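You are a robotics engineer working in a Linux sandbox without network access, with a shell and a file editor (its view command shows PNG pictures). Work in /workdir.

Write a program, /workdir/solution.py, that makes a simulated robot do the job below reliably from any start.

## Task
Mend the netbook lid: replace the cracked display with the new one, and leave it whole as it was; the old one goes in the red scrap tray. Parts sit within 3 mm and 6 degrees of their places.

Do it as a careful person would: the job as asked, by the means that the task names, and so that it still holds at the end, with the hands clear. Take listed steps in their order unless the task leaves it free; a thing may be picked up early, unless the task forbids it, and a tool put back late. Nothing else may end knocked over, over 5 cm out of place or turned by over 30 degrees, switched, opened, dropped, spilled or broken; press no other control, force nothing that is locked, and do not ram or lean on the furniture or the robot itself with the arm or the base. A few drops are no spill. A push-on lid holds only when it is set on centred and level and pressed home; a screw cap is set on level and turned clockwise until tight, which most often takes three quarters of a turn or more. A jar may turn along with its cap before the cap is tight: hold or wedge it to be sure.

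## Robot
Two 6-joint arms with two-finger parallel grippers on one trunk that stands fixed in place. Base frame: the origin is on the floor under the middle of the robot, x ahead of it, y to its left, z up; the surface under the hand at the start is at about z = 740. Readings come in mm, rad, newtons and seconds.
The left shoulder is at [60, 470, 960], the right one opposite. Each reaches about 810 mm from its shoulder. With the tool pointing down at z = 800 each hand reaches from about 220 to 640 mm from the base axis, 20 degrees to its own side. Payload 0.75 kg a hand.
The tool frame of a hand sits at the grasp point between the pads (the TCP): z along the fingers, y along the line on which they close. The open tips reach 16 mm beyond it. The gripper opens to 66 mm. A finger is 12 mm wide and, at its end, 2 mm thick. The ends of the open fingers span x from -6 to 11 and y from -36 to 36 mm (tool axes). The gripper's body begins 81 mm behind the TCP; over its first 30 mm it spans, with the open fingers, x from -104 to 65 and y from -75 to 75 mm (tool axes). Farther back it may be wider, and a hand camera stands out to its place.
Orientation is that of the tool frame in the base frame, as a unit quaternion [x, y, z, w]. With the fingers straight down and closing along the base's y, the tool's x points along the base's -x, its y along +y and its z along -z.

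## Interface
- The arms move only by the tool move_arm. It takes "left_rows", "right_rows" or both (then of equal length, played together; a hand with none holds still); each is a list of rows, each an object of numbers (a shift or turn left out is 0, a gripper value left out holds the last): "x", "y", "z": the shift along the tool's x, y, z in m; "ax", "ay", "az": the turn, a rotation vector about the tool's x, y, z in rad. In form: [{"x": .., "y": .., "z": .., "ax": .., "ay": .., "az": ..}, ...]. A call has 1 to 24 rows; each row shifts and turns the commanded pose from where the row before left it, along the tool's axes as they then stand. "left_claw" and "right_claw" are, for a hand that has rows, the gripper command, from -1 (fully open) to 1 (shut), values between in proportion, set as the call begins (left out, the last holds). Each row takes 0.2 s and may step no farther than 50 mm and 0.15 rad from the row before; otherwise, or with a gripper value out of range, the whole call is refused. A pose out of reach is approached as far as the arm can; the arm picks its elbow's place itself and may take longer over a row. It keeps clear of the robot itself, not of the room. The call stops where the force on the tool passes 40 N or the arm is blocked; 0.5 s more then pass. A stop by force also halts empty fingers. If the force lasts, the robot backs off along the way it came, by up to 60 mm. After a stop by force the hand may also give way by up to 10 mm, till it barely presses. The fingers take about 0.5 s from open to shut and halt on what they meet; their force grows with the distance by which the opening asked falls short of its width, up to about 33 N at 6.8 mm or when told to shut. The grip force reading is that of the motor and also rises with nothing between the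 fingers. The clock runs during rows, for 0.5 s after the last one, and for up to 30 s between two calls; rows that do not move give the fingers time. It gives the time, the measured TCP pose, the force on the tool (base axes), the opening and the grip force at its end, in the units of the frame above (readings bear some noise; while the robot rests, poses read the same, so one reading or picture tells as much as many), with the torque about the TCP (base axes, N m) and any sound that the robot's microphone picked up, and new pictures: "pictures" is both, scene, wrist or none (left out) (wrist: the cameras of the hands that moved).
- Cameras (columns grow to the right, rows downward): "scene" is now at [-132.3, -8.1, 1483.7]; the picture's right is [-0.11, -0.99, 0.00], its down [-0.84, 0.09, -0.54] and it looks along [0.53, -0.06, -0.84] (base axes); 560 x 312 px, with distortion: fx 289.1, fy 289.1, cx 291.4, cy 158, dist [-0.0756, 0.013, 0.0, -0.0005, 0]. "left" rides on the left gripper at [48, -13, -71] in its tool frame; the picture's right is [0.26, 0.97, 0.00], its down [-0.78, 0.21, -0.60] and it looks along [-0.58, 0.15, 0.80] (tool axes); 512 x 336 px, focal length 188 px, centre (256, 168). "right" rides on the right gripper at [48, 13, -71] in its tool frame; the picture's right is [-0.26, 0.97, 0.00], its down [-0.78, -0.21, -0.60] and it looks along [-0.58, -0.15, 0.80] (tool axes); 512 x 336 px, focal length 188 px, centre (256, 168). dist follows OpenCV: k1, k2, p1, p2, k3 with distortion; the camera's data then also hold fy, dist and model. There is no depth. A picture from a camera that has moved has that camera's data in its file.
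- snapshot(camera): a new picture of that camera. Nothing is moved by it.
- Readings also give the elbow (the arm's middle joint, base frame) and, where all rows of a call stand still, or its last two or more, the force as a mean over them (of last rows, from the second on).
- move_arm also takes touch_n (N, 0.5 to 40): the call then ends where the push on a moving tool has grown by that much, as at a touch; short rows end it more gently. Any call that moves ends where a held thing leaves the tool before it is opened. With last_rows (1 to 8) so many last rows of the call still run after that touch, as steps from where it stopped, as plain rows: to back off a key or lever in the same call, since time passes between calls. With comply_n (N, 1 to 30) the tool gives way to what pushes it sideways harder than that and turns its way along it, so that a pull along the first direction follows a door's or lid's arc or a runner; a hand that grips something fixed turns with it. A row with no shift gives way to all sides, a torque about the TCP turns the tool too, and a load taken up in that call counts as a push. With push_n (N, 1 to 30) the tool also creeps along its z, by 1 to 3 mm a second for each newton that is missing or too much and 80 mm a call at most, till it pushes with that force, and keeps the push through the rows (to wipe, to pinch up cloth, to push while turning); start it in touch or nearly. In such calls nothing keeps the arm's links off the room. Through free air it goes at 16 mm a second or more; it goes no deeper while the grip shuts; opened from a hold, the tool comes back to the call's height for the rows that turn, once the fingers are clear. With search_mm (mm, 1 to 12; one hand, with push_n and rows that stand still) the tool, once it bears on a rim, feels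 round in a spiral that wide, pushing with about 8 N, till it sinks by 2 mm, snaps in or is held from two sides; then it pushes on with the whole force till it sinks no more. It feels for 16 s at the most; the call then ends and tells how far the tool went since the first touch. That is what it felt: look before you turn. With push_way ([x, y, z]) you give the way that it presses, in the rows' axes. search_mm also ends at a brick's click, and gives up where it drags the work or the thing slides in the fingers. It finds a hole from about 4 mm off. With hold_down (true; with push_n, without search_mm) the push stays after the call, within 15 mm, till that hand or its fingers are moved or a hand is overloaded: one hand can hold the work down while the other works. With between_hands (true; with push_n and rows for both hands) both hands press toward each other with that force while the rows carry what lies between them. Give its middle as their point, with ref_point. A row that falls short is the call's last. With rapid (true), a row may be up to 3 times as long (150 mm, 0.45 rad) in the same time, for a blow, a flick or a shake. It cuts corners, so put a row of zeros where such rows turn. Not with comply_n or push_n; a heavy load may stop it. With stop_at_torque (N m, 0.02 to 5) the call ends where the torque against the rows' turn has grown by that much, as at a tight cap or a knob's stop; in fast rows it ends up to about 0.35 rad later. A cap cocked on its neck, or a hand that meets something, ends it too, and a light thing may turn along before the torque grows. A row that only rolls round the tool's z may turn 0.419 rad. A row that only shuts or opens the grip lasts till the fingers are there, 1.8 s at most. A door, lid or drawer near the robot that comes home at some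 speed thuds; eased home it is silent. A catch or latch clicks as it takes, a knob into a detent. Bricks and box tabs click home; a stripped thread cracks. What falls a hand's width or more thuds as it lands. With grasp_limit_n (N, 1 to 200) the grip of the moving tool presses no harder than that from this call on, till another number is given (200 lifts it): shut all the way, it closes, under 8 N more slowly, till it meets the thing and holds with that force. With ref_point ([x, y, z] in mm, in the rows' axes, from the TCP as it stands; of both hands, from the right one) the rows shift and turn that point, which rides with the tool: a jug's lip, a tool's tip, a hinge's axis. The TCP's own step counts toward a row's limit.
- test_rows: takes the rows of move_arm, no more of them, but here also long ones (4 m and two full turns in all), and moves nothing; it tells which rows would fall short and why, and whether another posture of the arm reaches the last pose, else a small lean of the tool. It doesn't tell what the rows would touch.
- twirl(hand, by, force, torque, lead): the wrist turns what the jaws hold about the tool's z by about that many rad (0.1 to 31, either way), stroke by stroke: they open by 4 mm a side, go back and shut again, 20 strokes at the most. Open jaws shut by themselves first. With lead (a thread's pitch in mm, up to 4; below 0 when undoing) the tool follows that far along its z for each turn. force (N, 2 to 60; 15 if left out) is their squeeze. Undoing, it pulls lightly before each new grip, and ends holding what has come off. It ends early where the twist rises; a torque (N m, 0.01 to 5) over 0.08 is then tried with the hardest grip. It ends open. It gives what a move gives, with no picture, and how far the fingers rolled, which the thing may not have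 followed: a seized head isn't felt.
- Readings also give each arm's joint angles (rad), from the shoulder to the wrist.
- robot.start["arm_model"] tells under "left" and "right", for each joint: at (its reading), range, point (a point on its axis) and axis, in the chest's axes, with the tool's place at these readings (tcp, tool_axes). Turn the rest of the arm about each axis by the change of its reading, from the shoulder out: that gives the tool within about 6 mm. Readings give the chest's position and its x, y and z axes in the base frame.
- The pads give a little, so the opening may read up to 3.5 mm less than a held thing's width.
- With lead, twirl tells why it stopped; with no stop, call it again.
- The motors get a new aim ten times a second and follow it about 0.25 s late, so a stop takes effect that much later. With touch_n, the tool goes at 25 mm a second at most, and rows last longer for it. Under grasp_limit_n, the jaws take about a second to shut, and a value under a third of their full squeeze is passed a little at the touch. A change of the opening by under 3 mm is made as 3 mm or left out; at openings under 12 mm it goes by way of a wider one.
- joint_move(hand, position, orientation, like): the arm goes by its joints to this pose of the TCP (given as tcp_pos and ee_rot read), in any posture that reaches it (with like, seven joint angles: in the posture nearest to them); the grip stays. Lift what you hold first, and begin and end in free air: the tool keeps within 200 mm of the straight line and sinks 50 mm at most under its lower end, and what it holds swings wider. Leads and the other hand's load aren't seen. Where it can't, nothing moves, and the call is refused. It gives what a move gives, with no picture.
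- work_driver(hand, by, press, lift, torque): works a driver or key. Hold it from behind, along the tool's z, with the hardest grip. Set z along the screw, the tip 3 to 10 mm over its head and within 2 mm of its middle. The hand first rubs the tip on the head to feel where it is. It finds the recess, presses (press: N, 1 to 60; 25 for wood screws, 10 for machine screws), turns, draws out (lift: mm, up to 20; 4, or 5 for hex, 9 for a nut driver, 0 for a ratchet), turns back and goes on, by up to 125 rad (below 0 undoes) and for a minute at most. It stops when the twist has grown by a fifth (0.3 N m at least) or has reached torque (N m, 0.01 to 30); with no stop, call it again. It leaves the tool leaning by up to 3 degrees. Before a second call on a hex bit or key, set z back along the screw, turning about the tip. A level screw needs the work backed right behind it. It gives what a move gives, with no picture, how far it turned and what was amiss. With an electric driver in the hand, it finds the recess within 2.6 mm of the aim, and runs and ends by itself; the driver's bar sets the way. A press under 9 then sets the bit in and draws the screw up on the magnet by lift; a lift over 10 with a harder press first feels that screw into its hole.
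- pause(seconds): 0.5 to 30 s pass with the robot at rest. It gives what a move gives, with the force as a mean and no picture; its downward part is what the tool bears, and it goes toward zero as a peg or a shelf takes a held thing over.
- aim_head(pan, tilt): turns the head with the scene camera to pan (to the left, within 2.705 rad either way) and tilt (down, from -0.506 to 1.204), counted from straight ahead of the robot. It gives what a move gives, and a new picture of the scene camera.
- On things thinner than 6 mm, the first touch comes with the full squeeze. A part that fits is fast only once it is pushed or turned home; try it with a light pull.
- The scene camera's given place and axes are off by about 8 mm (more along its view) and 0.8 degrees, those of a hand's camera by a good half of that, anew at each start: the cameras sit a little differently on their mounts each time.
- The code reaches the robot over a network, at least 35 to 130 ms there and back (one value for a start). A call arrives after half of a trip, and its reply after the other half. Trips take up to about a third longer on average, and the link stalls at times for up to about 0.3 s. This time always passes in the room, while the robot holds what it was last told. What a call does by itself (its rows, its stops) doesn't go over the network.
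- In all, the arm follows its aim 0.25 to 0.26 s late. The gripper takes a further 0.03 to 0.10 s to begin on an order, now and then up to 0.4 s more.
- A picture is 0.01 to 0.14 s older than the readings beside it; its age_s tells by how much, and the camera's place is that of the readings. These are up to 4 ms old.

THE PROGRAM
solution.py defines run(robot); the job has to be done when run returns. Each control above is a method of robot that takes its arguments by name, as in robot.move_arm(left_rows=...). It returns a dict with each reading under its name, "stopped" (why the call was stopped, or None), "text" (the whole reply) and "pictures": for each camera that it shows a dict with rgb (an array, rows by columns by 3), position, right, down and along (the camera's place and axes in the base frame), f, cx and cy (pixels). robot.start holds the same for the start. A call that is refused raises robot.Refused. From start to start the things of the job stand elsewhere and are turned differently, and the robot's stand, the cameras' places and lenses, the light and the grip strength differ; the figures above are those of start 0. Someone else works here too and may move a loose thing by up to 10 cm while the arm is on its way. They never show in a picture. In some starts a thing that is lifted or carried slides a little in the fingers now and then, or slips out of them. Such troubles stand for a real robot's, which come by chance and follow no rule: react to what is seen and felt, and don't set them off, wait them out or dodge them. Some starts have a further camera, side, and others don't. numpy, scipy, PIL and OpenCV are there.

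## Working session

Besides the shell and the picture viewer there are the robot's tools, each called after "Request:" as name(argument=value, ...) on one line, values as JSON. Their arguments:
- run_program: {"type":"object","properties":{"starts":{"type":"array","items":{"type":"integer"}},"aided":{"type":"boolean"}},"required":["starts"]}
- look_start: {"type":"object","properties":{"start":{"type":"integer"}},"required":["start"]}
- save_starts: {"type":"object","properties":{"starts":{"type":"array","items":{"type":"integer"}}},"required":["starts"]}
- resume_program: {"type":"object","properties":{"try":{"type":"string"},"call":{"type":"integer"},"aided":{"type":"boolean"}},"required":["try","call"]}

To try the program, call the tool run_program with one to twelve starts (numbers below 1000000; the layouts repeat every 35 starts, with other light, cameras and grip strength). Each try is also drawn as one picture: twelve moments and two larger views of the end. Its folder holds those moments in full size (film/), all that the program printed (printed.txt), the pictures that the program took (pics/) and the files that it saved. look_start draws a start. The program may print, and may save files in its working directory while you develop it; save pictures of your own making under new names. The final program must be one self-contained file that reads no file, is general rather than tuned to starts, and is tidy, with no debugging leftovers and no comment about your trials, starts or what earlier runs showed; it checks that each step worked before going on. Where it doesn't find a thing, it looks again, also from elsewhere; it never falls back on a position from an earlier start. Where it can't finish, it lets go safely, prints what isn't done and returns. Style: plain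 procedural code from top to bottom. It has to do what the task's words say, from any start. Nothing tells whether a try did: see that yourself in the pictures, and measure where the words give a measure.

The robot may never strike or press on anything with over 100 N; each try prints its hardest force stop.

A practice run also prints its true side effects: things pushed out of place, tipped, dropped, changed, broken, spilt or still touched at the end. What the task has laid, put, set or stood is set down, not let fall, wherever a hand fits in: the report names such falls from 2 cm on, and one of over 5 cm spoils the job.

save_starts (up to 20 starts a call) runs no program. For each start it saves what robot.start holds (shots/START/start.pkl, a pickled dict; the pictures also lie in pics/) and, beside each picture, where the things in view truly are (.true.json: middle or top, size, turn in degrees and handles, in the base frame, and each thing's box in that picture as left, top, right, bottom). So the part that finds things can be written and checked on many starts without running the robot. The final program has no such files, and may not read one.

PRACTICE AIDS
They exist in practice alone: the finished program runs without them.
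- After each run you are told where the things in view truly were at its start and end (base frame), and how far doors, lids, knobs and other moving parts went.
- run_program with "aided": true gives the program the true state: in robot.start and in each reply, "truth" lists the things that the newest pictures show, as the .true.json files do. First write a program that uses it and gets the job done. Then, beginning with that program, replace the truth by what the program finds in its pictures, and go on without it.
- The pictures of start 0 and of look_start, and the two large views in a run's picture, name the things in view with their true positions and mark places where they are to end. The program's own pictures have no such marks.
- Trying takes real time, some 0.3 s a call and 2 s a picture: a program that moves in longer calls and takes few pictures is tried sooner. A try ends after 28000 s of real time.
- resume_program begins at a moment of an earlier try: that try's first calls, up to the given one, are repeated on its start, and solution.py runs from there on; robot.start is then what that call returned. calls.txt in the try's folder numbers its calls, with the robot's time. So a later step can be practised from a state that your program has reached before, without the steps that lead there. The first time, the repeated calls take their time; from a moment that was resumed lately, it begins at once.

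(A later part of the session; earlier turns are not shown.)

```bash
cd /workdir/work; cat src/00_head.py src/10_geom.py src/20_arm.py src/30_motion.py
```

```text
"""Replace the cracked display of the netbook lid.

Lengths are in mm and angles in rad, unless a name says degrees. Work is done in the
lid's frame: its origin lies on the kit board under the middle of the lid, x points away
from the hinges, y toward the scrap tray and z up.
"""
import re
from types import SimpleNamespace

import cv2
import numpy as np
from scipy.ndimage import map_coordinates
from scipy.optimize import least_squares
from scipy.spatial.transform import Rotation


class Unfinished(Exception):
    """A step could not be done."""


    """An attempt at a step went wrong, and the step is to be begun anew."""


# ---------------------------------------------------------------- geometry

def frame(rot=np.eye(3), pos=(0, 0, 0)):
    out = np.eye(4)
    out[:3, :3] = rot
    out[:3, 3] = pos
    return out


def shift(x=0.0, y=0.0, z=0.0):
    return frame(pos=(x, y, z))


def turn(axis, degrees):
    return frame(Rotation.from_euler(axis, degrees, degrees=True).as_matrix())


def inverse(pose):
    return frame(pose[:3, :3].T, -pose[:3, :3].T @ pose[:3, 3])


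def carry(pose, points):
    return np.asarray(points, float) @ pose[:3, :3].T + pose[:3, 3]


def offset(pose, base):
    """Shift and rotation vector that take base to pose, in the common frame."""
    spin = Rotation.from_matrix(pose[:3, :3] @ base[:3, :3].T).as_rotvec()
    return np.r_[pose[:3, 3] - base[:3, 3], spin]


def nudged(pose, step):
    return frame(Rotation.from_rotvec(step[3:]).as_matrix() @ pose[:3, :3], pose[:3, 3] + step[:3])


def yaw_of(pose):
    return np.degrees(np.arctan2(pose[1, 0], pose[0, 0]))


def tilt_of(pose):
    return np.degrees(np.arccos(np.clip(abs(pose[2, 2]), 0, 1)))


def spread(mm, degrees):
    """Six standard deviations from those of the shift and of the turn."""
    return np.r_[np.broadcast_to(mm, 3), np.radians(np.broadcast_to(degrees, 3))]


# ---------------------------------------------------------------- arm model

JOINTS = [0, 1, 3, 4, 5, 6]
FRICTION = np.radians([0.32, 0.74, 0.42, 0.1, 0.05, 0.25])   # half the dead band of each joint
LEARNING = np.array([0.8, 0.8, 0.6, 0.5, 0.4, 0.5])
SMALL = np.radians([0.06, 0.06, 0.1, 0.1, 0.1, 0.2])
STIFFNESS = np.degrees([1.5, 4.2, 4.0, 0.5, 1.6, 0.2]) * 1000   # N mm per rad
SAG = np.radians([0.0, 0.4, 0.0, 0.0, 0.2, 0.0])
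FULL_GAP = 66.0
TIP = np.array([3.0, 0.0, 16.0])                             # middle of the fingertips, tool frame
TIP_CORNERS = TIP + [(x, y, 0) for x in (-4.85, 4.85) for y in (-2.1, 2.1)]
BOARD_HEIGHT = 745.0
CLEAR_HEIGHT = 70.0
WANDER = spread(0.7, 0.2)                                    # pose error that no joint offset explains


def new_arm(robot, side):
    """An arm's chain, its newest readings, and what is known of its errors.

    The state holds six joint offsets, the lid's place in the base frame, and a small
    pose error that lasts only while the hand stays near.
    """
    start = robot.start
    model = start["arm_model"][side]
    chest = frame(np.array(start["chest axes"]).T, start["chest position"])
    axes = np.array(model["axis"])[JOINTS] @ chest[:3, :3].T
    tool = Rotation.from_matrix(np.array(model["tool_axes"]).T).as_matrix()
    arm = SimpleNamespace(
        robot=robot, side=side, sign=1 if side == "left" else -1,
        zero=np.array(model["at"])[JOINTS], limits=np.array(model["range"])[JOINTS],
        pivots=carry(chest, np.array(model["point"])[JOINTS]),
        axes=axes / np.linalg.norm(axes, axis=1)[:, None],
        home=chest @ frame(tool, model["tcp"]),
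        state=np.r_[np.zeros(8), BOARD_HEIGHT, np.zeros(6)],
        doubt=np.diag(np.r_[np.radians([3, 1.2, 1.5, 4, 3, 3]), 30, 30, 3, WANDER] ** 2),
        lag=np.zeros(6), joints=None, mount=None, parked=True, work=None, part=None, grip=None)
    take_reading(arm, start)
    return arm


def chain(arm, joints):
    """Tool pose in the base frame at these joint angles, and its Jacobian."""
    pose, axes, pivots = np.eye(4), [], []
    spins = Rotation.from_rotvec(arm.axes * (joints - arm.zero)[:, None]).as_matrix()
    for axis, pivot, spin in zip(arm.axes, arm.pivots, spins):
        axes.append(pose[:3, :3] @ axis)
        pivots.append(carry(pose, pivot))
        pose = pose @ frame(spin, pivot - spin @ pivot)
    pose = pose @ arm.home
    return pose, np.r_[np.cross(axes, pose[:3, 3] - pivots).T, np.transpose(axes)]


def solve_joints(arm, pose, guess):
    """Joint angles near guess for a tool pose in the base frame, or None."""
    joints = np.array(guess, float)
    for _ in range(40):
        now, jacobian = chain(arm, joints)
        error = offset(pose, now)
        if np.abs(error * [1, 1, 1, 200, 200, 200]).max() < 0.01:
            return joints
        step = np.linalg.lstsq(jacobian, error, rcond=None)[0]
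        joints += step / max(1, np.abs(step).max() / 0.3)
    return None


def take_reading(arm, reply):
    side = arm.side
    joints = np.array(reply[side + "_joint angles"])[JOINTS]
    pose, jacobian = chain(arm, joints)
    error = np.array(reply[side + "_tcp_pos"]) - pose[:3, 3]
    slope = jacobian[:3]
    joints += slope.T @ np.linalg.solve(slope @ slope.T + 1e4 * np.eye(3), error)
    if arm.joints is not None:
        moved = offset(chain(arm, joints)[0], chain(arm, arm.joints)[0])
        keep = np.exp(-np.linalg.norm(moved * [1, 1, 1, 200, 200, 200]) / 80 - 0.01)
        fade = np.r_[np.ones(9), np.full(6, keep)]
        arm.state = arm.state * fade
        arm.doubt = arm.doubt * np.outer(fade, fade) + np.diag(np.r_[np.zeros(9), WANDER ** 2 * (1 - keep ** 2)])
    arm.joints = joints
    arm.gap = reply[side + "_finger_gap"]
    arm.force = np.array(reply[side + "_contact_force"])
    follow(arm)


def follow(arm):
    if arm.part is not None:
        arm.part.pose = tool_pose(arm) @ arm.grip


def tool_model(arm, state):
    """Tool pose in the lid's frame for a state, and its derivative by that state."""
    pose, jacobian = chain(arm, arm.joints + state[:6])
    pose = nudged(shift(*-state[6:9]) @ pose, state[9:])
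    return pose, np.c_[jacobian, np.r_[-np.eye(3), np.zeros((3, 3))], np.eye(6)]


def tool_pose(arm):
    return tool_model(arm, arm.state)[0]


def tip_of(pose):
    return carry(pose, TIP)


def joints_for(arm, pose, margin=0.0, guess=None, slack=0.06):
    """Motor readings that put the tool at a pose of the lid's frame, or None if it is out of reach."""
    wanted = shift(*arm.state[6:9]) @ nudged(pose, -arm.state[9:])
    out = wanted[:3, 3] - 200 * wanted[:3, 2] - arm.pivots[1]
    if np.linalg.norm(out) > 602 - margin:
        return None
    if guess is None:
        waist = -arm.sign * np.arctan2(out[1], out[0])
        roll = waist - arm.sign * np.arctan2(wanted[0, 1], wanted[1, 1])
        guess = [waist, 0.4, 1.4, 0.0, 1.3, (roll + np.pi) % (2 * np.pi) - np.pi]
    joints = solve_joints(arm, wanted, guess)
    if joints is None:
        return None
    joints -= arm.state[:6]
    inside = (joints > arm.limits[:, 0] + slack) & (joints < arm.limits[:, 1] - slack)
    return joints if inside.all() else None


def hand_at(point, yaw=0.0, lean=0.0, heading=0.0):
    """Tool pose with the fingertips at point. They point down, leaning by some degrees toward heading.

    At yaw 0 the fingers close along y and the camera looks along x.
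    """
    leaning = turn("z", heading) @ turn("y", -lean) @ turn("z", -heading)
    return shift(*point) @ leaning @ turn("z", yaw) @ turn("y", 180) @ shift(*-TIP)


def bearing(arm, point):
    """Direction in degrees from the arm's shoulder to a point."""
    out = np.asarray(point)[:2] + arm.state[6:8] - arm.pivots[1][:2]
    return np.degrees(np.arctan2(out[1], out[0]))


def reaching(arm, point, yaw=0.0, margin=25.0):
    """The most upright tool pose at point that leaves the elbow some bend, or None."""
    for lean in range(0, 50, 2):
        pose = hand_at(point, yaw, lean, bearing(arm, point))
        if joints_for(arm, pose, margin) is not None:
            return pose
    return None


# ---------------------------------------------------------------- motion

def row_between(before, after):
    local = inverse(before) @ after
    values = np.r_[local[:3, 3] / 1000, Rotation.from_matrix(local[:3, :3]).as_rotvec()]
    return dict(zip(("x", "y", "z", "ax", "ay", "az"), map(float, values)))


def send(arm, aims, gap=None, rest=1):
    """Command a list of joint angles, one a row. What is heard is noted on the part being worked on."""
    aims = [arm.joints + arm.lag] + aims
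    poses = [chain(arm, aims[0] - SAG)[0]]
    for joints in aims[1:]:
        before = poses[-1]
        step = offset(chain(arm, joints - SAG)[0], before)
        count = int(max(np.linalg.norm(step[:3]) / 48, np.linalg.norm(step[3:]) / 0.14)) + 1
        poses += [nudged(before, step * (i + 1) / count) for i in range(count)]
    rows = [row_between(a, b) for a, b in zip(poses, poses[1:])] + [{"x": 0.0}] * rest
    claw = {} if gap is None else {arm.side + "_claw": 1 - 2 * gap / FULL_GAP}
    for first in range(0, len(rows), 24):
        reply = arm.robot.move_arm(**{arm.side + "_rows": rows[first:first + 24]}, **claw)
        for sound in re.findall("snap|click|pop", reply.get("heard") or ""):
            if arm.work is not None:
                arm.work.clicked = sound != "pop"
        if reply["stopped"]:
            break
    take_reading(arm, reply)
    arm.lag = np.zeros(6) if reply["stopped"] else aims[-1] - arm.joints
    return not reply["stopped"]


def way_through(arm, poses, stride, joints):
    """Joint angles along straight lines through poses, at most stride mm apart; None if out of reach."""
    way = [joints]
    for before, pose in zip(poses, poses[1:]):
        step = offset(pose, before)
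        count = int(max(np.linalg.norm(step[:3]) / stride, np.linalg.norm(step[3:]) / min(0.11, stride / 150))) + 1
        for i in range(1, count + 1):
            way.append(joints_for(arm, nudged(before, step * i / count), guess=way[-1]))
            if way[-1] is None:
                return None
    return way


def move(arm, *poses, stride=35.0, gap=None, free=True, push=0.0):
    """Move the tool through poses, leading each joint by its friction; False if the move was stopped.

    A move that is not free may end in touch; it then presses down with push newtons.
    """
    way = way_through(arm, [tool_pose(arm), *poses], stride, arm.joints)
    if way is None:
        raise Again("the %s arm cannot reach %s" % (arm.side, tip_of(poses[-1]).round()))
    load = -push * chain(arm, way[-1])[1][2] / STIFFNESS
    lead, aims = np.clip(arm.lag, -FRICTION, FRICTION) / 2, []
    for before, joints in zip(way, way[1:]):
        sense = np.clip(((joints - before) * min(len(way) - 1, 5) + load) / SMALL, -1, 1)
        lead = sense * FRICTION + (1 - np.abs(sense)) * lead
        aims += ([] if aims else [before + lead]) + [joints + lead]
    aims += [aims[-1] + load * share for share in (0.3, 0.6, 0.8, 1.0) if push]
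    done = send(arm, aims, gap, rest=2 if push else 1)
    if done and free:
        slid = (np.abs(sense) == 1) & ((arm.joints - way[0]) * sense > SMALL)
        arm.lag += LEARNING * (np.where(slid, lead, np.clip(arm.lag, -FRICTION, FRICTION)) - arm.lag)
    return done


def relax(arm):
    """Stop pressing, without moving away."""
    send(arm, [arm.joints + np.clip(arm.lag, -FRICTION, FRICTION) / 2])


def set_gap(arm, gap):
    send(arm, [], gap, rest=4)


def misfit(pose, goal, points):
    """The largest level and upright distance by which points of pose lie from those of goal."""
    error = carry(pose, points) - carry(goal, points)
    return np.linalg.norm(error[:, :2], axis=1).max(), np.abs(error[:, 2]).max()


def settle(arm, pose, within=0.8, points=(TIP,), stride=10.0, tries=14):
    """Move to pose and correct till these points of the tool's frame are that near, height counting half."""
    for attempt in range(tries):
        move(arm, pose, stride=stride)
        level, upright = misfit(tool_pose(arm), pose, points)
        if max(level, upright / 2) < within * (1 + attempt / tries):
            return


def raised(pose, height):
    """A tool pose lifted till the fingertips are at least that high."""
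    return shift(z=max(0, height - tip_of(pose)[2])) @ pose


def travel(arm, pose, gap=None):
    """Take the empty hand to pose by way of free air."""
    here, there = raised(tool_pose(arm), CLEAR_HEIGHT), raised(pose, CLEAR_HEIGHT)
    if tip_of(tool_pose(arm))[2] < CLEAR_HEIGHT - 10:
        move(arm, here, stride=12)
    last = joints_for(arm, there)
    if last is None:
        raise Again("the %s arm cannot reach %s" % (arm.side, tip_of(pose).round()))
    base = shift(*-arm.state[6:9])
    between = [raised(base @ chain(arm, arm.joints + (last - arm.joints) * share + arm.state[:6])[0], CLEAR_HEIGHT)
               for share in (0.25, 0.5, 0.75) if np.abs(last - arm.joints).max() > 0.5]
    move(arm, *between, there, gap=gap)
    if there[2, 3] > pose[2, 3]:
        move(arm, pose, stride=15)


def park(arm):
    travel(arm, hand_at(np.array([330, arm.sign * 420, 200]) - np.r_[arm.state[6:8], 0]))
```

```bash
cd /workdir/work; cat src/40_vision.py src/50_shapes.py
```

```text
# ---------------------------------------------------------------- pictures and edge fitting

# Corners of two convex pieces that cover a finger; y counts outward from its pad.
FINGER_HULLS = (
    np.array([(-1.8, 0, 16), (7.9, 0, 16), (7.9, 2.1, 16), (-1.8, 2.1, 16),
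              (-23, 6, -44), (-23, 28, -44), (19.3, 5, -39), (19.3, 26, -39)]),
    np.array([(x, y, z) for y in (6.5, 28) for x, z in
              ((23.5, -41), (26.3, -46), (26, -51), (23.5, -55), (18.5, -60), (18.5, -75), (-30, -75), (-23, -44))]))
# What changes across an edge, going outward: weights of the grey, blue and red channel.
ANY, TO_LIGHT, TO_DARK = (0, 0, 0), (1, 0, 0), (-1, 0, 0)
TO_BLUE, FROM_BLUE, FROM_RED = (0, 1, 0), (0, -1, 0), (0, 0, -1)


def project(view, camera, points):
    local = (np.asarray(points, float) - camera[:3, 3]) @ camera[:3, :3]
    return local[..., :2] / np.maximum(local[..., 2:], 1e-3) * view.focal + view.centre, local[..., 2]


def blocked(view, pixels):
    """Whether pixels lie outside the picture or behind the fingers."""
    height, width = view.mask.shape
    cols = np.clip(np.round(pixels[..., 0]), 0, width - 1).astype(int)
    rows = np.clip(np.round(pixels[..., 1]), 0, height - 1).astype(int)
    return view.mask[rows, cols]


def values_at(image, pixels):
    return map_coordinates(image, [pixels[..., 1], pixels[..., 0]], order=1, mode="nearest")


def cover_hull(view, mask, camera, points):
    pixels = np.clip(project(view, camera, points)[0], -5000, 5000)
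    cv2.fillConvexPoly(mask, cv2.convexHull(pixels.round().astype(np.int32)), 1)


def finger_mask(view, mount, gap, grow):
    mask = np.zeros(view.rgb.shape[:2], np.uint8)
    for sign in (1, -1):
        for hull in FINGER_HULLS:
            cover_hull(view, mask, mount, (hull + [0, gap / 2, 0]) * [1, sign, 1])
    mask[[0, -1]] = mask[:, [0, -1]] = 1
    return cv2.dilate(mask, np.ones((2 * grow + 1,) * 2, np.uint8)) > 0


def make_view(arm, picture):
    """A hand camera's picture as grey, blue and red channels, with the fingers masked out."""
    smooth = cv2.GaussianBlur(np.asarray(picture["rgb"], np.float32), (0, 0), 0.7)
    red, green, blue = smooth.transpose(2, 0, 1)
    total = red + green + blue + 40
    view = SimpleNamespace(
        rgb=smooth, focal=picture["f"], centre=np.array([picture["cx"], picture["cy"]]) - 0.5, gap=arm.gap,
        channels=(np.sqrt(smooth.mean(2) + 5) * 20, (blue - red) / total * 500, (red - green) / total * 250))
    view.mask = finger_mask(view, arm.mount, arm.gap, 3)
    view.camera = tool_pose(arm) @ arm.mount
    return view


def snapshot(arm):
    return make_view(arm, arm.robot.snapshot(camera=arm.side)["pictures"][arm.side])


def hidden(eye, points, solids):
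    """Whether each point is hidden from eye by one of solids, a list of (pose, boxes)."""
    out = np.zeros(len(points), bool)
    for pose, boxes in solids:
        boxes, back = np.array(boxes, float), inverse(pose)
        start = carry(back, points)[:, None]
        way = carry(back, eye) - start + 1e-9
        low, high = (boxes[:, 0::2] + 0.2 - start) / way, (boxes[:, 1::2] - 0.2 - start) / way
        enter, leave = np.minimum(low, high).max(2), np.maximum(low, high).min(2)
        out |= ((enter < leave) & (leave > 0) & (enter < 1)).any(1)
    return out


def edge_samples(view, camera, edges, solids):
    """Visible points along edges, about 5 pixels apart, with the picture's normal at each."""
    table = np.array(edges, float)
    along = np.linspace(0, 1, 80)
    lines = table[:, None, 0] + (table[:, 1] - table[:, 0])[:, None] * along[:, None]
    pixels, depth = project(view, camera, lines)
    inside = (depth > 15) & (np.abs(pixels - view.centre) < view.centre + 20).all(2)
    length = np.linalg.norm(np.diff(pixels, axis=1), axis=2) * (inside[:, 1:] & inside[:, :-1])
    length = np.c_[np.zeros(len(table)), length.cumsum(1)]
    which, share = [], []
    for index in np.flatnonzero(length[:, -1] > 5):
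        span = length[index, -1] - 3
        count = max(1, int(span / 5))
        share += list(np.interp(1.5 + (np.arange(count) + 0.5) * span / count, length[index], along))
        which += [index] * count
    which = np.array(which, int)
    points = table[which, 0] + (table[which, 1] - table[which, 0]) * np.array(share)[:, None]
    pixels = project(view, camera, points)[0]
    seen = ~blocked(view, pixels) & ~hidden(camera[:3, 3], points, solids)
    which, points, pixels = which[seen], points[seen], pixels[seen]
    tangent = project(view, camera, points + (table[which, 1] - table[which, 0]) * 1e-3)[0] - pixels
    normal = tangent[:, ::-1] * [-1, 1] / np.linalg.norm(tangent, axis=1)[:, None]
    outward = project(view, camera, points + table[which, 3] * 0.1)[0] - pixels
    normal *= np.where((outward * normal).sum(1) < 0, -1, 1)[:, None]
    return SimpleNamespace(which=which, points=points, pixels=pixels, normal=normal, kind=table[which, 2])


def edge_strength(view, samples, reach):
    """Offsets along the samples' normals, and how well the picture's slope there fits each sample's kind."""
    steps = np.arange(-reach - 1.5, reach + 1.6, 0.5)
    line = samples.pixels[:, None] + samples.normal[:, None] * steps[:, None]
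    tangent = samples.normal[:, None, ::-1] * [-1, 1]
    slopes = []
    for channel in view.channels:
        profile = sum(values_at(channel, line + tangent * side) for side in (-2, 0, 2)) / 3
        slopes.append((profile[:, 4:] - profile[:, :-4]) / 2)
    slopes = np.stack(slopes, 2)
    strength = np.where(samples.kind.any(1)[:, None], (slopes * samples.kind[:, None]).sum(2),
                        np.sqrt(slopes ** 2 @ [1, 0.3, 0.3]))
    return steps[2:-2], strength * ~blocked(view, line[:, 2:-2])


def match_edges(view, camera, edges, solids, reach):
    """Edge samples, each with the place where the picture shows it (found) and a weight."""
    samples = edge_samples(view, camera, edges, solids)
    steps, strength = edge_strength(view, samples, reach)
    left, middle, right = strength[:, :-2], strength[:, 1:-1], strength[:, 2:]
    peaks = middle * ((middle >= right) & (middle > left) & (middle > 2.5) & (left != 0) & (right != 0))
    best = (np.sqrt(np.abs(peaks)) * np.exp(-(steps[1:-1] / reach) ** 2)).argmax(1)
    pick = np.arange(len(best)), best
    fine = (left[pick] - right[pick]) / (2 * (left[pick] - 2 * middle[pick] + right[pick]) - 1e-9)
    samples.found = samples.pixels + samples.normal * (steps[1:-1][best] + 0.5 * np.clip(fine, -1, 1))[:, None]
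    samples.weight = np.clip(peaks[pick] / 8, 0, 1)
    return samples


def edge_errors(view, camera, points, samples, reach):
    """Errors in pixels of points against their samples, their slopes by the points, and robust weights."""
    local = (points - camera[:3, 3]) @ camera[:3, :3]
    depth = np.maximum(local[:, 2:], 1)
    error = ((local[:, :2] / depth * view.focal + view.centre - samples.found) * samples.normal).sum(1)
    slope = np.c_[samples.normal, -(samples.normal * local[:, :2]).sum(1) / depth[:, 0]] * view.focal / depth
    scale = max(0.7, reach / 3)
    return error, slope @ camera[:3, :3].T, samples.weight / (1 + (error / scale) ** 2) ** 2 / (2 * scale) ** 2


def agreement(error, samples):
    return (np.abs(error) < 1.2) & (samples.weight > 0)


def fit_pose(views, shape, guess, deviation, pivot, solids, step, reaches):
    """Fit the pose of a shape to views, beginning a step from guess.

    shape(eye) gives its edges and boxes; deviation tells how far it may have shifted and turned
    from guess, in the frame pivot. The fit tells the share and number of its visible edge samples
    that the pictures confirm, and a merit that counts an unlikely pose down.
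    """
    axes = np.kron(np.eye(2), pivot[:3, :3])
    information = axes @ np.diag(1 / deviation ** 2) @ axes.T
    moved, relative = nudged(pivot, step), inverse(pivot) @ guess
    for reach in reaches:
        matches, back = [], inverse(moved @ relative)
        for view in views:
            camera = back @ view.camera
            edges, boxes = shape(camera[:3, 3])
            around = [(np.eye(4), boxes)] + [(back @ place, more) for place, more in solids]
            matches.append(match_edges(view, camera, edges, around, reach))
        for _ in range(3):
            total, gradient, good = information, information @ offset(moved, pivot), []
            for view, samples in zip(views, matches):
                points = carry(moved @ relative, samples.points)
                error, slope, weight = edge_errors(view, view.camera, points, samples, reach)
                jacobian = np.c_[slope, np.cross(points - moved[:3, 3], slope)]
                total = total + jacobian.T @ (jacobian * weight[:, None])
                gradient = gradient + jacobian.T @ (weight * error)
                good += list(agreement(error, samples))
            moved = nudged(moved, -np.linalg.solve(total, gradient))
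    step, share = offset(moved, pivot), sum(good) / max(12, len(good))
    return SimpleNamespace(pose=moved @ relative, step=step, share=share, count=sum(good),
                           merit=share - 0.004 * step @ information @ step)


def ring(box, kind, level=5, trim=0.0):
    """The four edges of a box's top (level 5) or bottom (level 4)."""
    x0, x1, y0, y1 = box[:4]
    z = box[level]
    return [((x0, y0 + trim, z), (x0, y1 - trim, z), kind, (-1, 0, 0)),
            ((x1, y0 + trim, z), (x1, y1 - trim, z), kind, (1, 0, 0)),
            ((x0 + trim, y0, z), (x1 - trim, y0, z), kind, (0, -1, 0)),
            ((x0 + trim, y1, z), (x1 - trim, y1, z), kind, (0, 1, 0))]


def facing(box, eye):
    return eye[0] < box[0], eye[0] > box[1], eye[1] < box[2], eye[1] > box[3]


def outline(box, eye, kind, trim=0.0):
    """The level edges of a box that border on its background, seen from eye."""
    pairs = zip(ring(box, kind, 5, trim), ring(box, kind, 4, trim), facing(box, eye))
    return [bottom if near else top for top, bottom, near in pairs]


def feet(box, eye, kind=ANY):
    """The bottom edges of the sides of a box that eye sees."""
    return [edge for edge, near in zip(ring(box, kind, 4), facing(box, eye)) if near]


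def uprights(box, eye, kind=ANY):
    """The upright edges of a box that border on its background."""
    near = facing(box, eye)
    return [((box[i], box[j], box[4]), (box[i], box[j], box[5]), kind, (2 * i - 1, 2 * j - 5, 0))
            for i in (0, 1) for j in (2, 3) if near[i] != near[j]]


# ---------------------------------------------------------------- the kit's shapes

# Boxes are (x0, x1, y0, y1, z0, z1).
BOARD = (-205, 135, -440, 440, -5, 0)
PLATE = (-113, 113, -148, 148, 4.1, 6.1)
SHELL = (-92.9, 92.9, -132.8, 132.8, 6.1, 14.3)
FOIL = (-55.4, 72.4, -105.3, 105.3, 9.2, 9.25)
CLAMPS = [(x - 7.4, x + 7.4, y, y + 11.2, 6.1, 10.4) for x in (-62, 62) for y in (-144, 132.8)]
POSTS = [(-106.3, -97.2, y - 12.1, y + 12.1, 6.1, 21.9) for y in (-92, 92)]
BEZEL = (-93, 93, -132.8, 132.8, 14.3, 24.5)
WINDOW = (-53.4, 74.3, -112, 112, 14.3, 24.5)
PANEL = (-64.4, 79.1, -117.5, 117.5, 9.3, 14.6)
GLASS = (-58.5, 75.2, -114.6, 114.6, 9.3, 14.6)
EARS = [(-38.2, 52, -123.8, -117.6, 9.3, 22), (-38.2, 52, 117.6, 123.8, 9.3, 22)]
TAB = (-71.5, -64.4, -32, 32, 9.8, 11)
TRAY = (-90, 90, -135.5, 135.5, 4, 21.7)
COVER = (-7.5, 7.5, -15, 15, -17, 0)
COVER_LIP = (-7.5, 16.3, -15, 15, -2, 0)
PLUG = (-8.55, 8.55, -12, 12, -10.5, 0)
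PLUG_LABEL = (-6.1, 6.2, -8.7, 8.7, -1, 0)
TRAY_PLACE = shift(-107, 300)
IN_TRAY = shift(-4, 0, TRAY[4] - PANEL[4])
TABLE_HEIGHT = -5.0
STOCK = np.array([-80.0, -325.0, -1.0])                      # where the search for the new display begins


def frame_boxes(outer, inner):
    x0, x1, y0, y1, z0, z1 = outer
    return [(x0, inner[0], y0, y1, z0, z1), (inner[1], x1, y0, y1, z0, z1),
            (x0, x1, y0, inner[2], z0, z1), (x0, x1, inner[3], y1, z0, z1)]


def corners(box):
    return np.array([(x, y, box[4]) for x in box[:2] for y in box[2:4]])


def tray_shape(eye):
    return outline(TRAY, eye, FROM_RED, 12), frame_boxes((-88, 88, -133, 133, 4, 21.7), (-87, 87, -132, 132))


def bezel_shape(eye):
    edges = ring(BEZEL, ANY) + ring(WINDOW, ANY) + uprights(BEZEL, eye) + feet(BEZEL, eye) + ring(WINDOW, ANY, 4)
    return edges, frame_boxes(BEZEL, WINDOW)


def bezel_sketch(eye):
    inner = zip(ring(WINDOW, TO_DARK), ring(WINDOW, TO_DARK, 4), facing(WINDOW, eye))
    edges = outline(BEZEL, eye, TO_LIGHT) + [top if near else bottom for top, bottom, near in inner]
    return edges, frame_boxes(BEZEL, WINDOW)


def display_sketch(eye):
    return ring(GLASS, TO_LIGHT), [PANEL] + EARS


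def display_shape(eye):
    edges = ring(PANEL, ANY) + ring(GLASS, TO_LIGHT) + ring(EARS[0], ANY) + ring(EARS[1], ANY)
    return edges + [ring(TAB, ANY)[i] for i in (0, 2, 3)], [PANEL, TAB] + EARS


def cover_shape(eye):
    return ring(COVER_LIP, ANY) + uprights(COVER, eye) + feet(COVER, eye), [COVER, COVER_LIP]


def plug_shape(eye):
    return ring(PLUG, ANY) + ring(PLUG_LABEL, TO_BLUE) + uprights(PLUG, eye) + feet(PLUG, eye), [PLUG]


def placed(pose, shape, eye):
    """A shape's edges in the frame in which it has this pose, and its solid."""
    edges, boxes = shape(carry(inverse(pose), eye))
    edges = [(carry(pose, a), carry(pose, b), kind, pose[:3, :3] @ out) for a, b, kind, out in edges]
    return edges, (pose, boxes)


def solids_of(kit, but=None):
    """All that can hide an edge: the lid and the parts whose place is known."""
    lid = [PLATE] + frame_boxes(SHELL, (-90.5, 90.5, -130.5, 130.5)) + POSTS
    return [(np.eye(4), lid)] + [(part.pose, part.shape(np.zeros(3))[1]) for part in kit.values()
                                 if part.pose is not None and part is not but]


def fixed_scene(kit, eye, rough):
    """Edges that stand fast in the lid's frame, and all that can hide them."""
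    near, _, right, left = ring(BOARD, FROM_BLUE)
    edges = outline(PLATE, eye, TO_BLUE) + [near, right, left]
    edges += [((BOARD[1], 250 * s, 0), (BOARD[1], 440 * s, 0), FROM_BLUE, (1, 0, 0)) for s in (1, -1)]
    if not rough:
        edges += feet(SHELL, eye, TO_LIGHT) + ring(FOIL, TO_DARK)
        edges += [edge for box in CLAMPS for edge in outline(box, eye, FROM_RED)]
        edges += [edge for box in POSTS for edge in ring(box, ANY)]
    for part in kit.values():
        if part.fast and (part.name == "tray" or not rough):
            edges += placed(part.pose, part.shape, eye)[0]
    return edges, solids_of(kit)


def new_kit():
    """The parts, each at its seat in the lid but for the new display.

    grips are the fingertips' places on a part, with a cost; width is what the fingers then
    close on; entry is the height over the seat at which its guides begin.
    """
    def part(name, shape, box, seat, grips=(), width=0.0, entry=0.0, aside=None):
        large = box[3] > 100
        freedom = spread(10, (4, 4, 5)) if large and grips else spread((7, 7, 0.5), (0.5, 0.5, 10))
        sketch = {bezel_shape: bezel_sketch, display_shape: display_sketch}.get(shape, shape)
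        return SimpleNamespace(name=name, shape=shape, sketch=sketch, box=box, seat=seat, pose=seat, grips=grips, width=width,
                               entry=entry, aside=aside, large=large, freedom=freedom, fast=True, clicked=True)
    cover = [((-1.7, 0, -10.5), 0)]
    bars = [((x, y, 17.3), abs(x + 3) / 2) for x in (-3, -22, -40) for y in (122.4, -122.4)]
    ears = [((x, y, GLASS[5]), abs(x - 7)) for x in (7, -8, 22) for y in (120.7, -120.7)]
    parts = [
        part("tray", tray_shape, TRAY, TRAY_PLACE),
        part("left cover", cover_shape, COVER, shift(-101.8, 92, 27.2), cover, 30, 14.5, shift(-162, 80, 17)),
        part("right cover", cover_shape, COVER, shift(-101.8, -92, 27.2), cover, 30, 14.5, shift(-162, -80, 17)),
        part("bezel", bezel_shape, BEZEL, np.eye(4), bars, 20.8, 5.0, shift(-70, 586, TABLE_HEIGHT - BEZEL[4])),
        part("plug", plug_shape, PLUG, shift(-74.9, 0, 22.1), [((-1, 0, -6), 0)], 24, 5.0, shift(-158, 0, 10.5)),
        part("old display", display_shape, PANEL, np.eye(4), ears, 6.2, 5.5),
        part("new display", display_shape, PANEL, np.eye(4), ears, 6.2, 5.5)]
    kit = {part.name: part for part in parts}
    kit["new display"].pose = None
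    kit["new display"].fast = False
    return kit
```

```bash
cd /workdir/work; cat src/60_calib.py src/70_find.py
```

```text
# ---------------------------------------------------------------- finding the hands and the lid

def given_mount(start, side):
    picture = start["pictures"][side]
    tool = Rotation.from_quat(start[side + "_ee_rot"]).as_matrix()
    axes = np.array([picture["right"], picture["down"], picture["along"]]).T
    camera = frame(Rotation.from_matrix(axes).as_matrix(), picture["position"])
    return inverse(frame(tool, start[side + "_tcp_pos"])) @ camera


def finger_edges(gap):
    """The three straight lines of each finger's outline, in the tool frame."""
    edges = []
    for sign in (1, -1):
        for a, b, out in (((-2.5, 0.2, 14), (-17.9, 4.4, -29), (-1, -1, 0)),
                          ((-0.8, 0, 16), (6.9, 0, 16), (0, -1, 1)),
                          ((8.3, 2.9, 14), (14.2, 14.9, -14), (1, 1, 0))):
            ends = (np.array([a, b]) + [0, gap / 2, 0]) * [1, sign, 1]
            edges.append((ends[0], ends[1], TO_LIGHT, np.array(out) * [1, sign, 1]))
    return edges


def fit_mount(views, given):
    """Where the camera sits on the hand, from the fingers' outlines; and the share of them confirmed."""
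    for view in views:
        view.mask = np.zeros_like(view.mask)
    grid = np.stack(np.meshgrid(*[np.arange(-14, 14.1, 1.75)] * 3), -1).reshape(-1, 1, 3)
    score = 0
    for view in views:
        samples = edge_samples(view, given, finger_edges(view.gap), [])
        pixels = project(view, given, samples.points[::2] - grid)[0]
        across = samples.normal[::2] * 3
        contrast = values_at(view.channels[0], pixels + across) - values_at(view.channels[0], pixels - across)
        score = score + np.clip(contrast, -10, 40).mean(1)
    step = np.r_[grid[score.argmax(), 0], 0, 0, 0]
    for reach in (6, 4, 3, 2, 2):
        matches = [match_edges(view, nudged(given, step), finger_edges(view.gap), [], reach) for view in views]

        def errors(step):
            parts = [edge_errors(view, nudged(given, step), samples.points, samples, reach)[0] * samples.weight
                     for view, samples in zip(views, matches)]
            return np.r_[np.concatenate(parts), step / spread(5, 0.35)]
        fit = least_squares(errors, step, loss="soft_l1", f_scale=0.5, x_scale=spread(1, 0.3))
        step = fit.x
    weights = np.concatenate([samples.weight for samples in matches])
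    return nudged(given, step), np.mean((np.abs(fit.fun[:-6]) < 1) & (weights > 0.3))


def search_board(arm, view):
    """The lid's rough place and turn in the base frame from the blue board and the red tray, with a score."""
    x, y = (grid.ravel() for grid in np.meshgrid(np.arange(-240, 180, 16.0), np.arange(-500, 500, 16.0)))

    def within(box, x, y):
        return (x > box[0]) & (x < box[1]) & (y > box[2]) & (y < box[3])
    tray = within(TRAY, x - TRAY_PLACE[0, 3], y - TRAY_PLACE[1, 3])
    blue = within(BOARD, x, y) & ~within(PLATE, x, y) & ~tray
    known = ~((y < -190) & (y > -460) & (x < 70) & (x > -205))
    points = np.c_[x, y, np.where(blue, 0, 10)][known]
    camera = chain(arm, arm.joints)[0] @ arm.mount
    images = [cv2.GaussianBlur(channel, (0, 0), 3) for channel in view.channels[1:]]
    seen = ~view.mask
    low, high = np.percentile(images[0][seen], [45, 97])
    images = [np.clip((images[0] - low) / (high - low + 1e-6), 0, 1) - 0.5, np.clip(images[1] / 60, 0, 1) - 0.5]
    labels = [np.where(blue, 1.0, -0.5)[known], np.where(tray, 1.0, -0.3)[known]]

    def best_of(xs, ys, yaws):
        results = []
        places = np.array([(px, py, BOARD_HEIGHT) for px in xs for py in ys])
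        for yaw in yaws:
            pixels, depth = project(view, camera, carry(turn("z", yaw), points) + places[:, None])
            weight = (depth > 50) & ~blocked(view, pixels)
            cols, rows = (pixels * weight[..., None]).round().astype(int).transpose(2, 0, 1)
            total = sum((image[rows, cols] * label * weight).sum(1) for image, label in zip(images, labels))
            score = total / (weight.sum(1) + 300)
            results.append((score.max(), *places[score.argmax(), :2], yaw))
        return max(results)
    _, x0, y0, yaw = best_of(np.arange(330, 680, 25), np.arange(-300, 301, 25), range(-24, 25, 6))
    near = np.arange(-24, 25, 6)
    score, x0, y0, yaw = best_of(x0 + near, y0 + near, yaw + np.arange(-6, 7, 2))
    return shift(x0, y0, BOARD_HEIGHT) @ turn("z", yaw), score


def assume_lid(arm, place):
    """Start the arm's state from a place of the lid in the base frame; its turn goes into the waist's offset."""
    spin = turn("z", -yaw_of(place))[:3, :3]
    arm.state[0] = arm.sign * np.radians(yaw_of(place))
    arm.state[6:9] = spin @ (place[:3, 3] - arm.pivots[1]) + arm.pivots[1]


def fit_state(arm, kit, view, state, reaches):
    """Refine a guess of the arm's state by the fixed edges in view.

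    Gives the share of edges confirmed, the state and its covariance.
    """
    information = np.linalg.inv(arm.doubt)
    for reach in reaches:
        camera = tool_model(arm, state)[0] @ arm.mount
        samples = match_edges(view, camera, *fixed_scene(kit, camera[:3, 3], reach > 5), reach)
        for _ in range(4):
            tool, by_state = tool_model(arm, state)
            error, slope, weight = edge_errors(view, tool @ arm.mount, samples.points, samples, reach)
            jacobian = -np.c_[slope, np.cross(samples.points - tool[:3, 3], slope)] @ by_state
            total = information + jacobian.T @ (jacobian * weight[:, None])
            state = state - np.linalg.solve(total, information @ (state - arm.state) + jacobian.T @ (weight * error))
    good = agreement(error, samples)
    return good.sum() / max(len(good), 40), state, np.linalg.inv(total)


def correct(arm, kit, view, enough=0.7, least=0.5, restarts=0):
    """Correct the arm's state by a view, searching wider till enough edges agree; gives their share."""
    guesses = np.random.default_rng(0).multivariate_normal(arm.state, arm.doubt / 8, restarts)
    trials = [(arm.state, (4, 2.5, 2)), (arm.state, (9, 6, 4, 2.5, 2))]
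    trials += [(guess, (16, 11, 7, 4, 2.5, 2)) for guess in [arm.state, *guesses][:restarts]]
    best = (0, None, None)
    for guess, reaches in trials:
        best = max(best, fit_state(arm, kit, view, guess, reaches), key=lambda fit: fit[0])
        if best[0] >= enough:
            break
    if best[0] >= least:
        arm.state, arm.doubt = best[1:]
        follow(arm)
    view.camera = tool_pose(arm) @ arm.mount
    view.share = best[0]
    return view.share


def look(arm, kit):
    """A new picture, with the hand's place corrected by it."""
    view = snapshot(arm)
    correct(arm, kit, view)
    return view


def find_lid(arm, kit):
    """Look down from high up till the board is found; gives that view and the joint angles it was taken at."""
    prior = arm.state.copy()
    for x, y, lean in ((330, 230, 8), (300, 330, 14), (360, 160, 0), (260, 200, 20)):
        arm.state = prior.copy()
        move(arm, hand_at((x, arm.sign * y, 270), -arm.sign * 20, lean, -arm.sign * 20), gap=0)
        view = snapshot(arm)
        assume_lid(arm, search_board(arm, view)[0])
        if correct(arm, kit, view, 0.85, 0.6, restarts=8) >= 0.6:
            return view, arm.joints
    raise Unfinished("the lid was not found")


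def find_mount(arm, given):
    """Calibrate the hand camera against the fingers, with the bare table behind them."""
    for x, y, yaw in ((-150, 510, 50), (-60, 500, 30), (-170, 540, 80)):
        move(arm, hand_at((x, arm.sign * y, 130), arm.sign * yaw), gap=FULL_GAP)
        move(arm, hand_at((x, arm.sign * y, 85), arm.sign * yaw, -15, arm.sign * yaw))
        views = [snapshot(arm)]
        set_gap(arm, FULL_GAP / 2)
        views.append(snapshot(arm))
        mount, share = fit_mount(views, given)
        if share > 0.75:
            arm.mount = mount
            return
    raise Unfinished("the %s fingers were not seen clearly" % arm.side)


def survey(arm, kit):
    """Learn the arm's joint offsets from views of the lid, coming lower and turning the wrist."""
    s = arm.sign
    for point, yaw, lean in (((-130, 170, 200), -35, 5), ((-60, 190, 150), -75, 10), ((-140, 110, 120), -10, 5),
                             ((-20, 170, 90), -100, 15), ((-120, 130, 70), -45, 0), ((-30, 130, 65), 0, 0)):
        point = np.array(point) * [1, s, 1]
        pose = hand_at(point, s * yaw, lean, bearing(arm, point))
        if joints_for(arm, pose, 15) is None:
            pose = reaching(arm, point, s * yaw)
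        move(arm, pose, gap=FULL_GAP)
        correct(arm, kit, snapshot(arm), 0.85, 0.6, restarts=4)


def take_bearings(arm, kit):
    given = given_mount(arm.robot.start, arm.side)
    arm.mount = given
    doubt = arm.doubt.copy()
    view, joints = find_lid(arm, kit)
    find_mount(arm, given)
    joints, arm.joints, arm.doubt = arm.joints, joints, doubt
    correct(arm, kit, view, 0.85, 0.6, restarts=4)
    arm.joints = joints
    survey(arm, kit)
    park(arm)


# ---------------------------------------------------------------- finding loose parts

CONFIRMED = 0.66                                             # share of a part's edges that a picture has to show


def refit(kit, part, views, guess, deviation, pivot=None, draws=6):
    """The best fit of a part's pose near guess. Its plainest edges lead the way from farther off."""
    pivot = guess if pivot is None else pivot
    problem = guess, deviation, pivot, solids_of(kit, part)
    best = fit_pose(views, part.shape, *problem, np.zeros(6), (3, 2, 1.5))
    steps = np.random.default_rng(0).normal(size=(draws, 6)) * deviation @ np.kron(np.eye(2), pivot[:3, :3].T)
    for index, step in enumerate(steps):
        if best.merit < 0.92:
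            rough = fit_pose(views, part.sketch, *problem, step * (index > 1), (24, 14, 8, 4, 2)[min(index, 2):])
            fit = fit_pose(views, part.shape, *problem, rough.step, (2.5, 1.5))
            best = fit if fit.merit > best.merit + 0.025 else best
    return best


def likely_places(view, part, around, radius, yaws, count=5):
    """Level poses near the point around in which the outline of a part's top suits a picture best."""
    cell = 2.0 if part.large else 0.8
    top = [edge for edge in part.shape(np.array([0, 0, 1e4]))[0] if edge[0][2] == edge[1][2] == part.box[5]]
    half = int(np.abs([edge[1][:2] for edge in top]).max() / cell) + 2
    kernels = np.zeros((2, 2 * half + 1, 2 * half + 1), np.float32)
    for a, b, _, out in top:
        i0, j0, i1, j1 = np.round(np.r_[a[:2], b[:2]] / cell).astype(int) + half
        kernels[int(out[0] == 0), i0:i1 + 1, j0:j1 + 1] = 1
    steps = np.arange(-int(radius / cell) - half, int(radius / cell) + half + 1) * cell
    grid = np.stack(np.meshgrid(steps, steps, [part.box[5]], indexing="ij"), -1)[:, :, 0]
    peaks = []
    for yaw in yaws:
        place = shift(*around) @ turn("z", yaw)
        pixels = project(view, view.camera, carry(place, grid))[0].astype(np.float32)
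        unseen = cv2.dilate(blocked(view, pixels).astype(np.uint8), np.ones((5, 5), np.uint8)) > 0
        flat = np.stack([cv2.remap(channel, pixels, None, cv2.INTER_LINEAR) for channel in view.channels], -1)
        slopes = [np.sqrt((cv2.Sobel(flat, -1, axis, 1 - axis) / 8) ** 2 @ np.float32([1, 0.3, 0.3])) for axis in (0, 1)]
        score = 0
        for axis in (0, 1):
            edge = np.clip((slopes[axis] - slopes[1 - axis]) / 5, 0, 1) * ~unseen
            edge = cv2.GaussianBlur(cv2.dilate(edge, np.ones((3, 1) if axis == 0 else (1, 3))), (0, 0), 1.0)
            score = score + cv2.filter2D(np.where(unseen, 0.25, edge).astype(np.float32), -1, kernels[axis])
        tops = (score == cv2.dilate(score, np.ones((9, 9)))) & (np.hypot(grid[..., 0], grid[..., 1]) < radius)
        best = np.argsort(score[tops])[-count:]
        peaks += [(value, place @ shift(x, y)) for value, (x, y, _) in zip(score[tops][best], grid[tops][best])]
    places = []
    for _, pose in sorted(peaks, key=lambda peak: -peak[0]):
        if all(misfit(pose, other, corners(part.box))[0] > 7 * cell for other in places):
            places.append(pose)
            if len(places) == count:
                break
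    return places


def tab_shows(view, pose):
    """Whether a display's green contact tab is seen on its hinge side, and not across from it."""
    greens = []
    for x in (-68.5, 83.2):
        pixels = project(view, view.camera, carry(pose, [(x, y, TAB[5]) for y in range(-28, 29, 2) if abs(y) > 11]))[0]
        cols, rows = pixels[~blocked(view, pixels)].round().astype(int).T
        red, green, blue = view.rgb[rows, cols].T
        greens.append(np.sum((green - np.maximum(red, blue)) / (green + 10) > 0.08))
    note('green', greens)  # dev
    return greens[0] > greens[1] + 2


def search_part(kit, part, view, around):
    """The fit of a resting part that suits a picture best, or None."""
    fits = [] if part.pose is None else [refit(kit, part, [view], part.pose, part.freedom / 3)]
    if not fits or fits[0].merit < 0.85:
        places, radius = [], 170 if part.large else 130
        for floor in (4,) if part.name == "tray" else (0, 16):
            level = np.r_[around[:2], floor - part.box[4]]
            if part.shape is display_shape:
                found = likely_places(view, part, level, radius, range(0, 180, 3), 3)
                places += found + [pose @ shift(14.7) @ turn("z", 180) for pose in found]
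            else:
                yaws = yaw_of(part.pose) + (np.arange(-45, 46, 3) if part.large else np.arange(-72, 73, 8))
                places += likely_places(view, part, level, radius, yaws, 4)
        fits += [refit(kit, part, [view], pose, part.freedom, draws=2) for pose in places]
    note('search', part.name, ' '.join('%.2f/%d' % (f.merit, f.count) for f in fits))  # dev
    fits = sorted((fit for fit in fits if fit.count > (50 if part.large else 12)), key=lambda fit: -fit.merit)
    if part.name == "new display":
        fits = [fit for fit in fits[:6] if tab_shows(view, fit.pose)]
    fits = [refit(kit, part, [view], fit.pose, part.freedom / 2) for fit in fits[:3]]
    return max((fit for fit in fits if fit.merit > CONFIRMED), key=lambda fit: fit.merit, default=None)


def nearest(arms, point):
    return min(arms, key=lambda arm: np.linalg.norm(point[:2] + arm.state[6:8] - arm.pivots[1][:2]))


def look_over(arms, kit, point, yaw=0.0):
    """A picture from over a point, taken by the nearer arm."""
    arm = nearest(arms, point)
    pose = reaching(arm, point - turn("z", arm.sign * yaw)[:3, 0] * point[2] / 8, arm.sign * yaw)
    if pose is None:
        return None
    bring(arms, arm)
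    travel(arm, pose, gap=FULL_GAP)
    return look(arm, kit)


def find(arms, kit, part):
    """Look for a loose part, first where it was and then from other places."""
    around = STOCK if part.pose is None else part.pose[:3, 3]
    height = 230 if part.large else 90
    for dx, dy, dz, yaw in ((0, 0, 0, 0), (0, 0, 60, -60), (-30, 70, 40, 0), (-30, -70, 40, 30), (60, 0, 60, -30)):
        view = look_over(arms, kit, np.r_[around[:2], height] + (dx, dy, dz), yaw)
        if view is not None:
            fit = search_part(kit, part, view, around)
            if fit is not None:
                pose = part.pose = fit.pose
                note('found', part.name, pose[:3, 3], '%.2f yaw %.1f tilt %.1f' % (fit.merit, yaw_of(pose), tilt_of(pose)), truth_of(part))  # dev
                return
    raise Unfinished("the %s was not found" % part.name)
```

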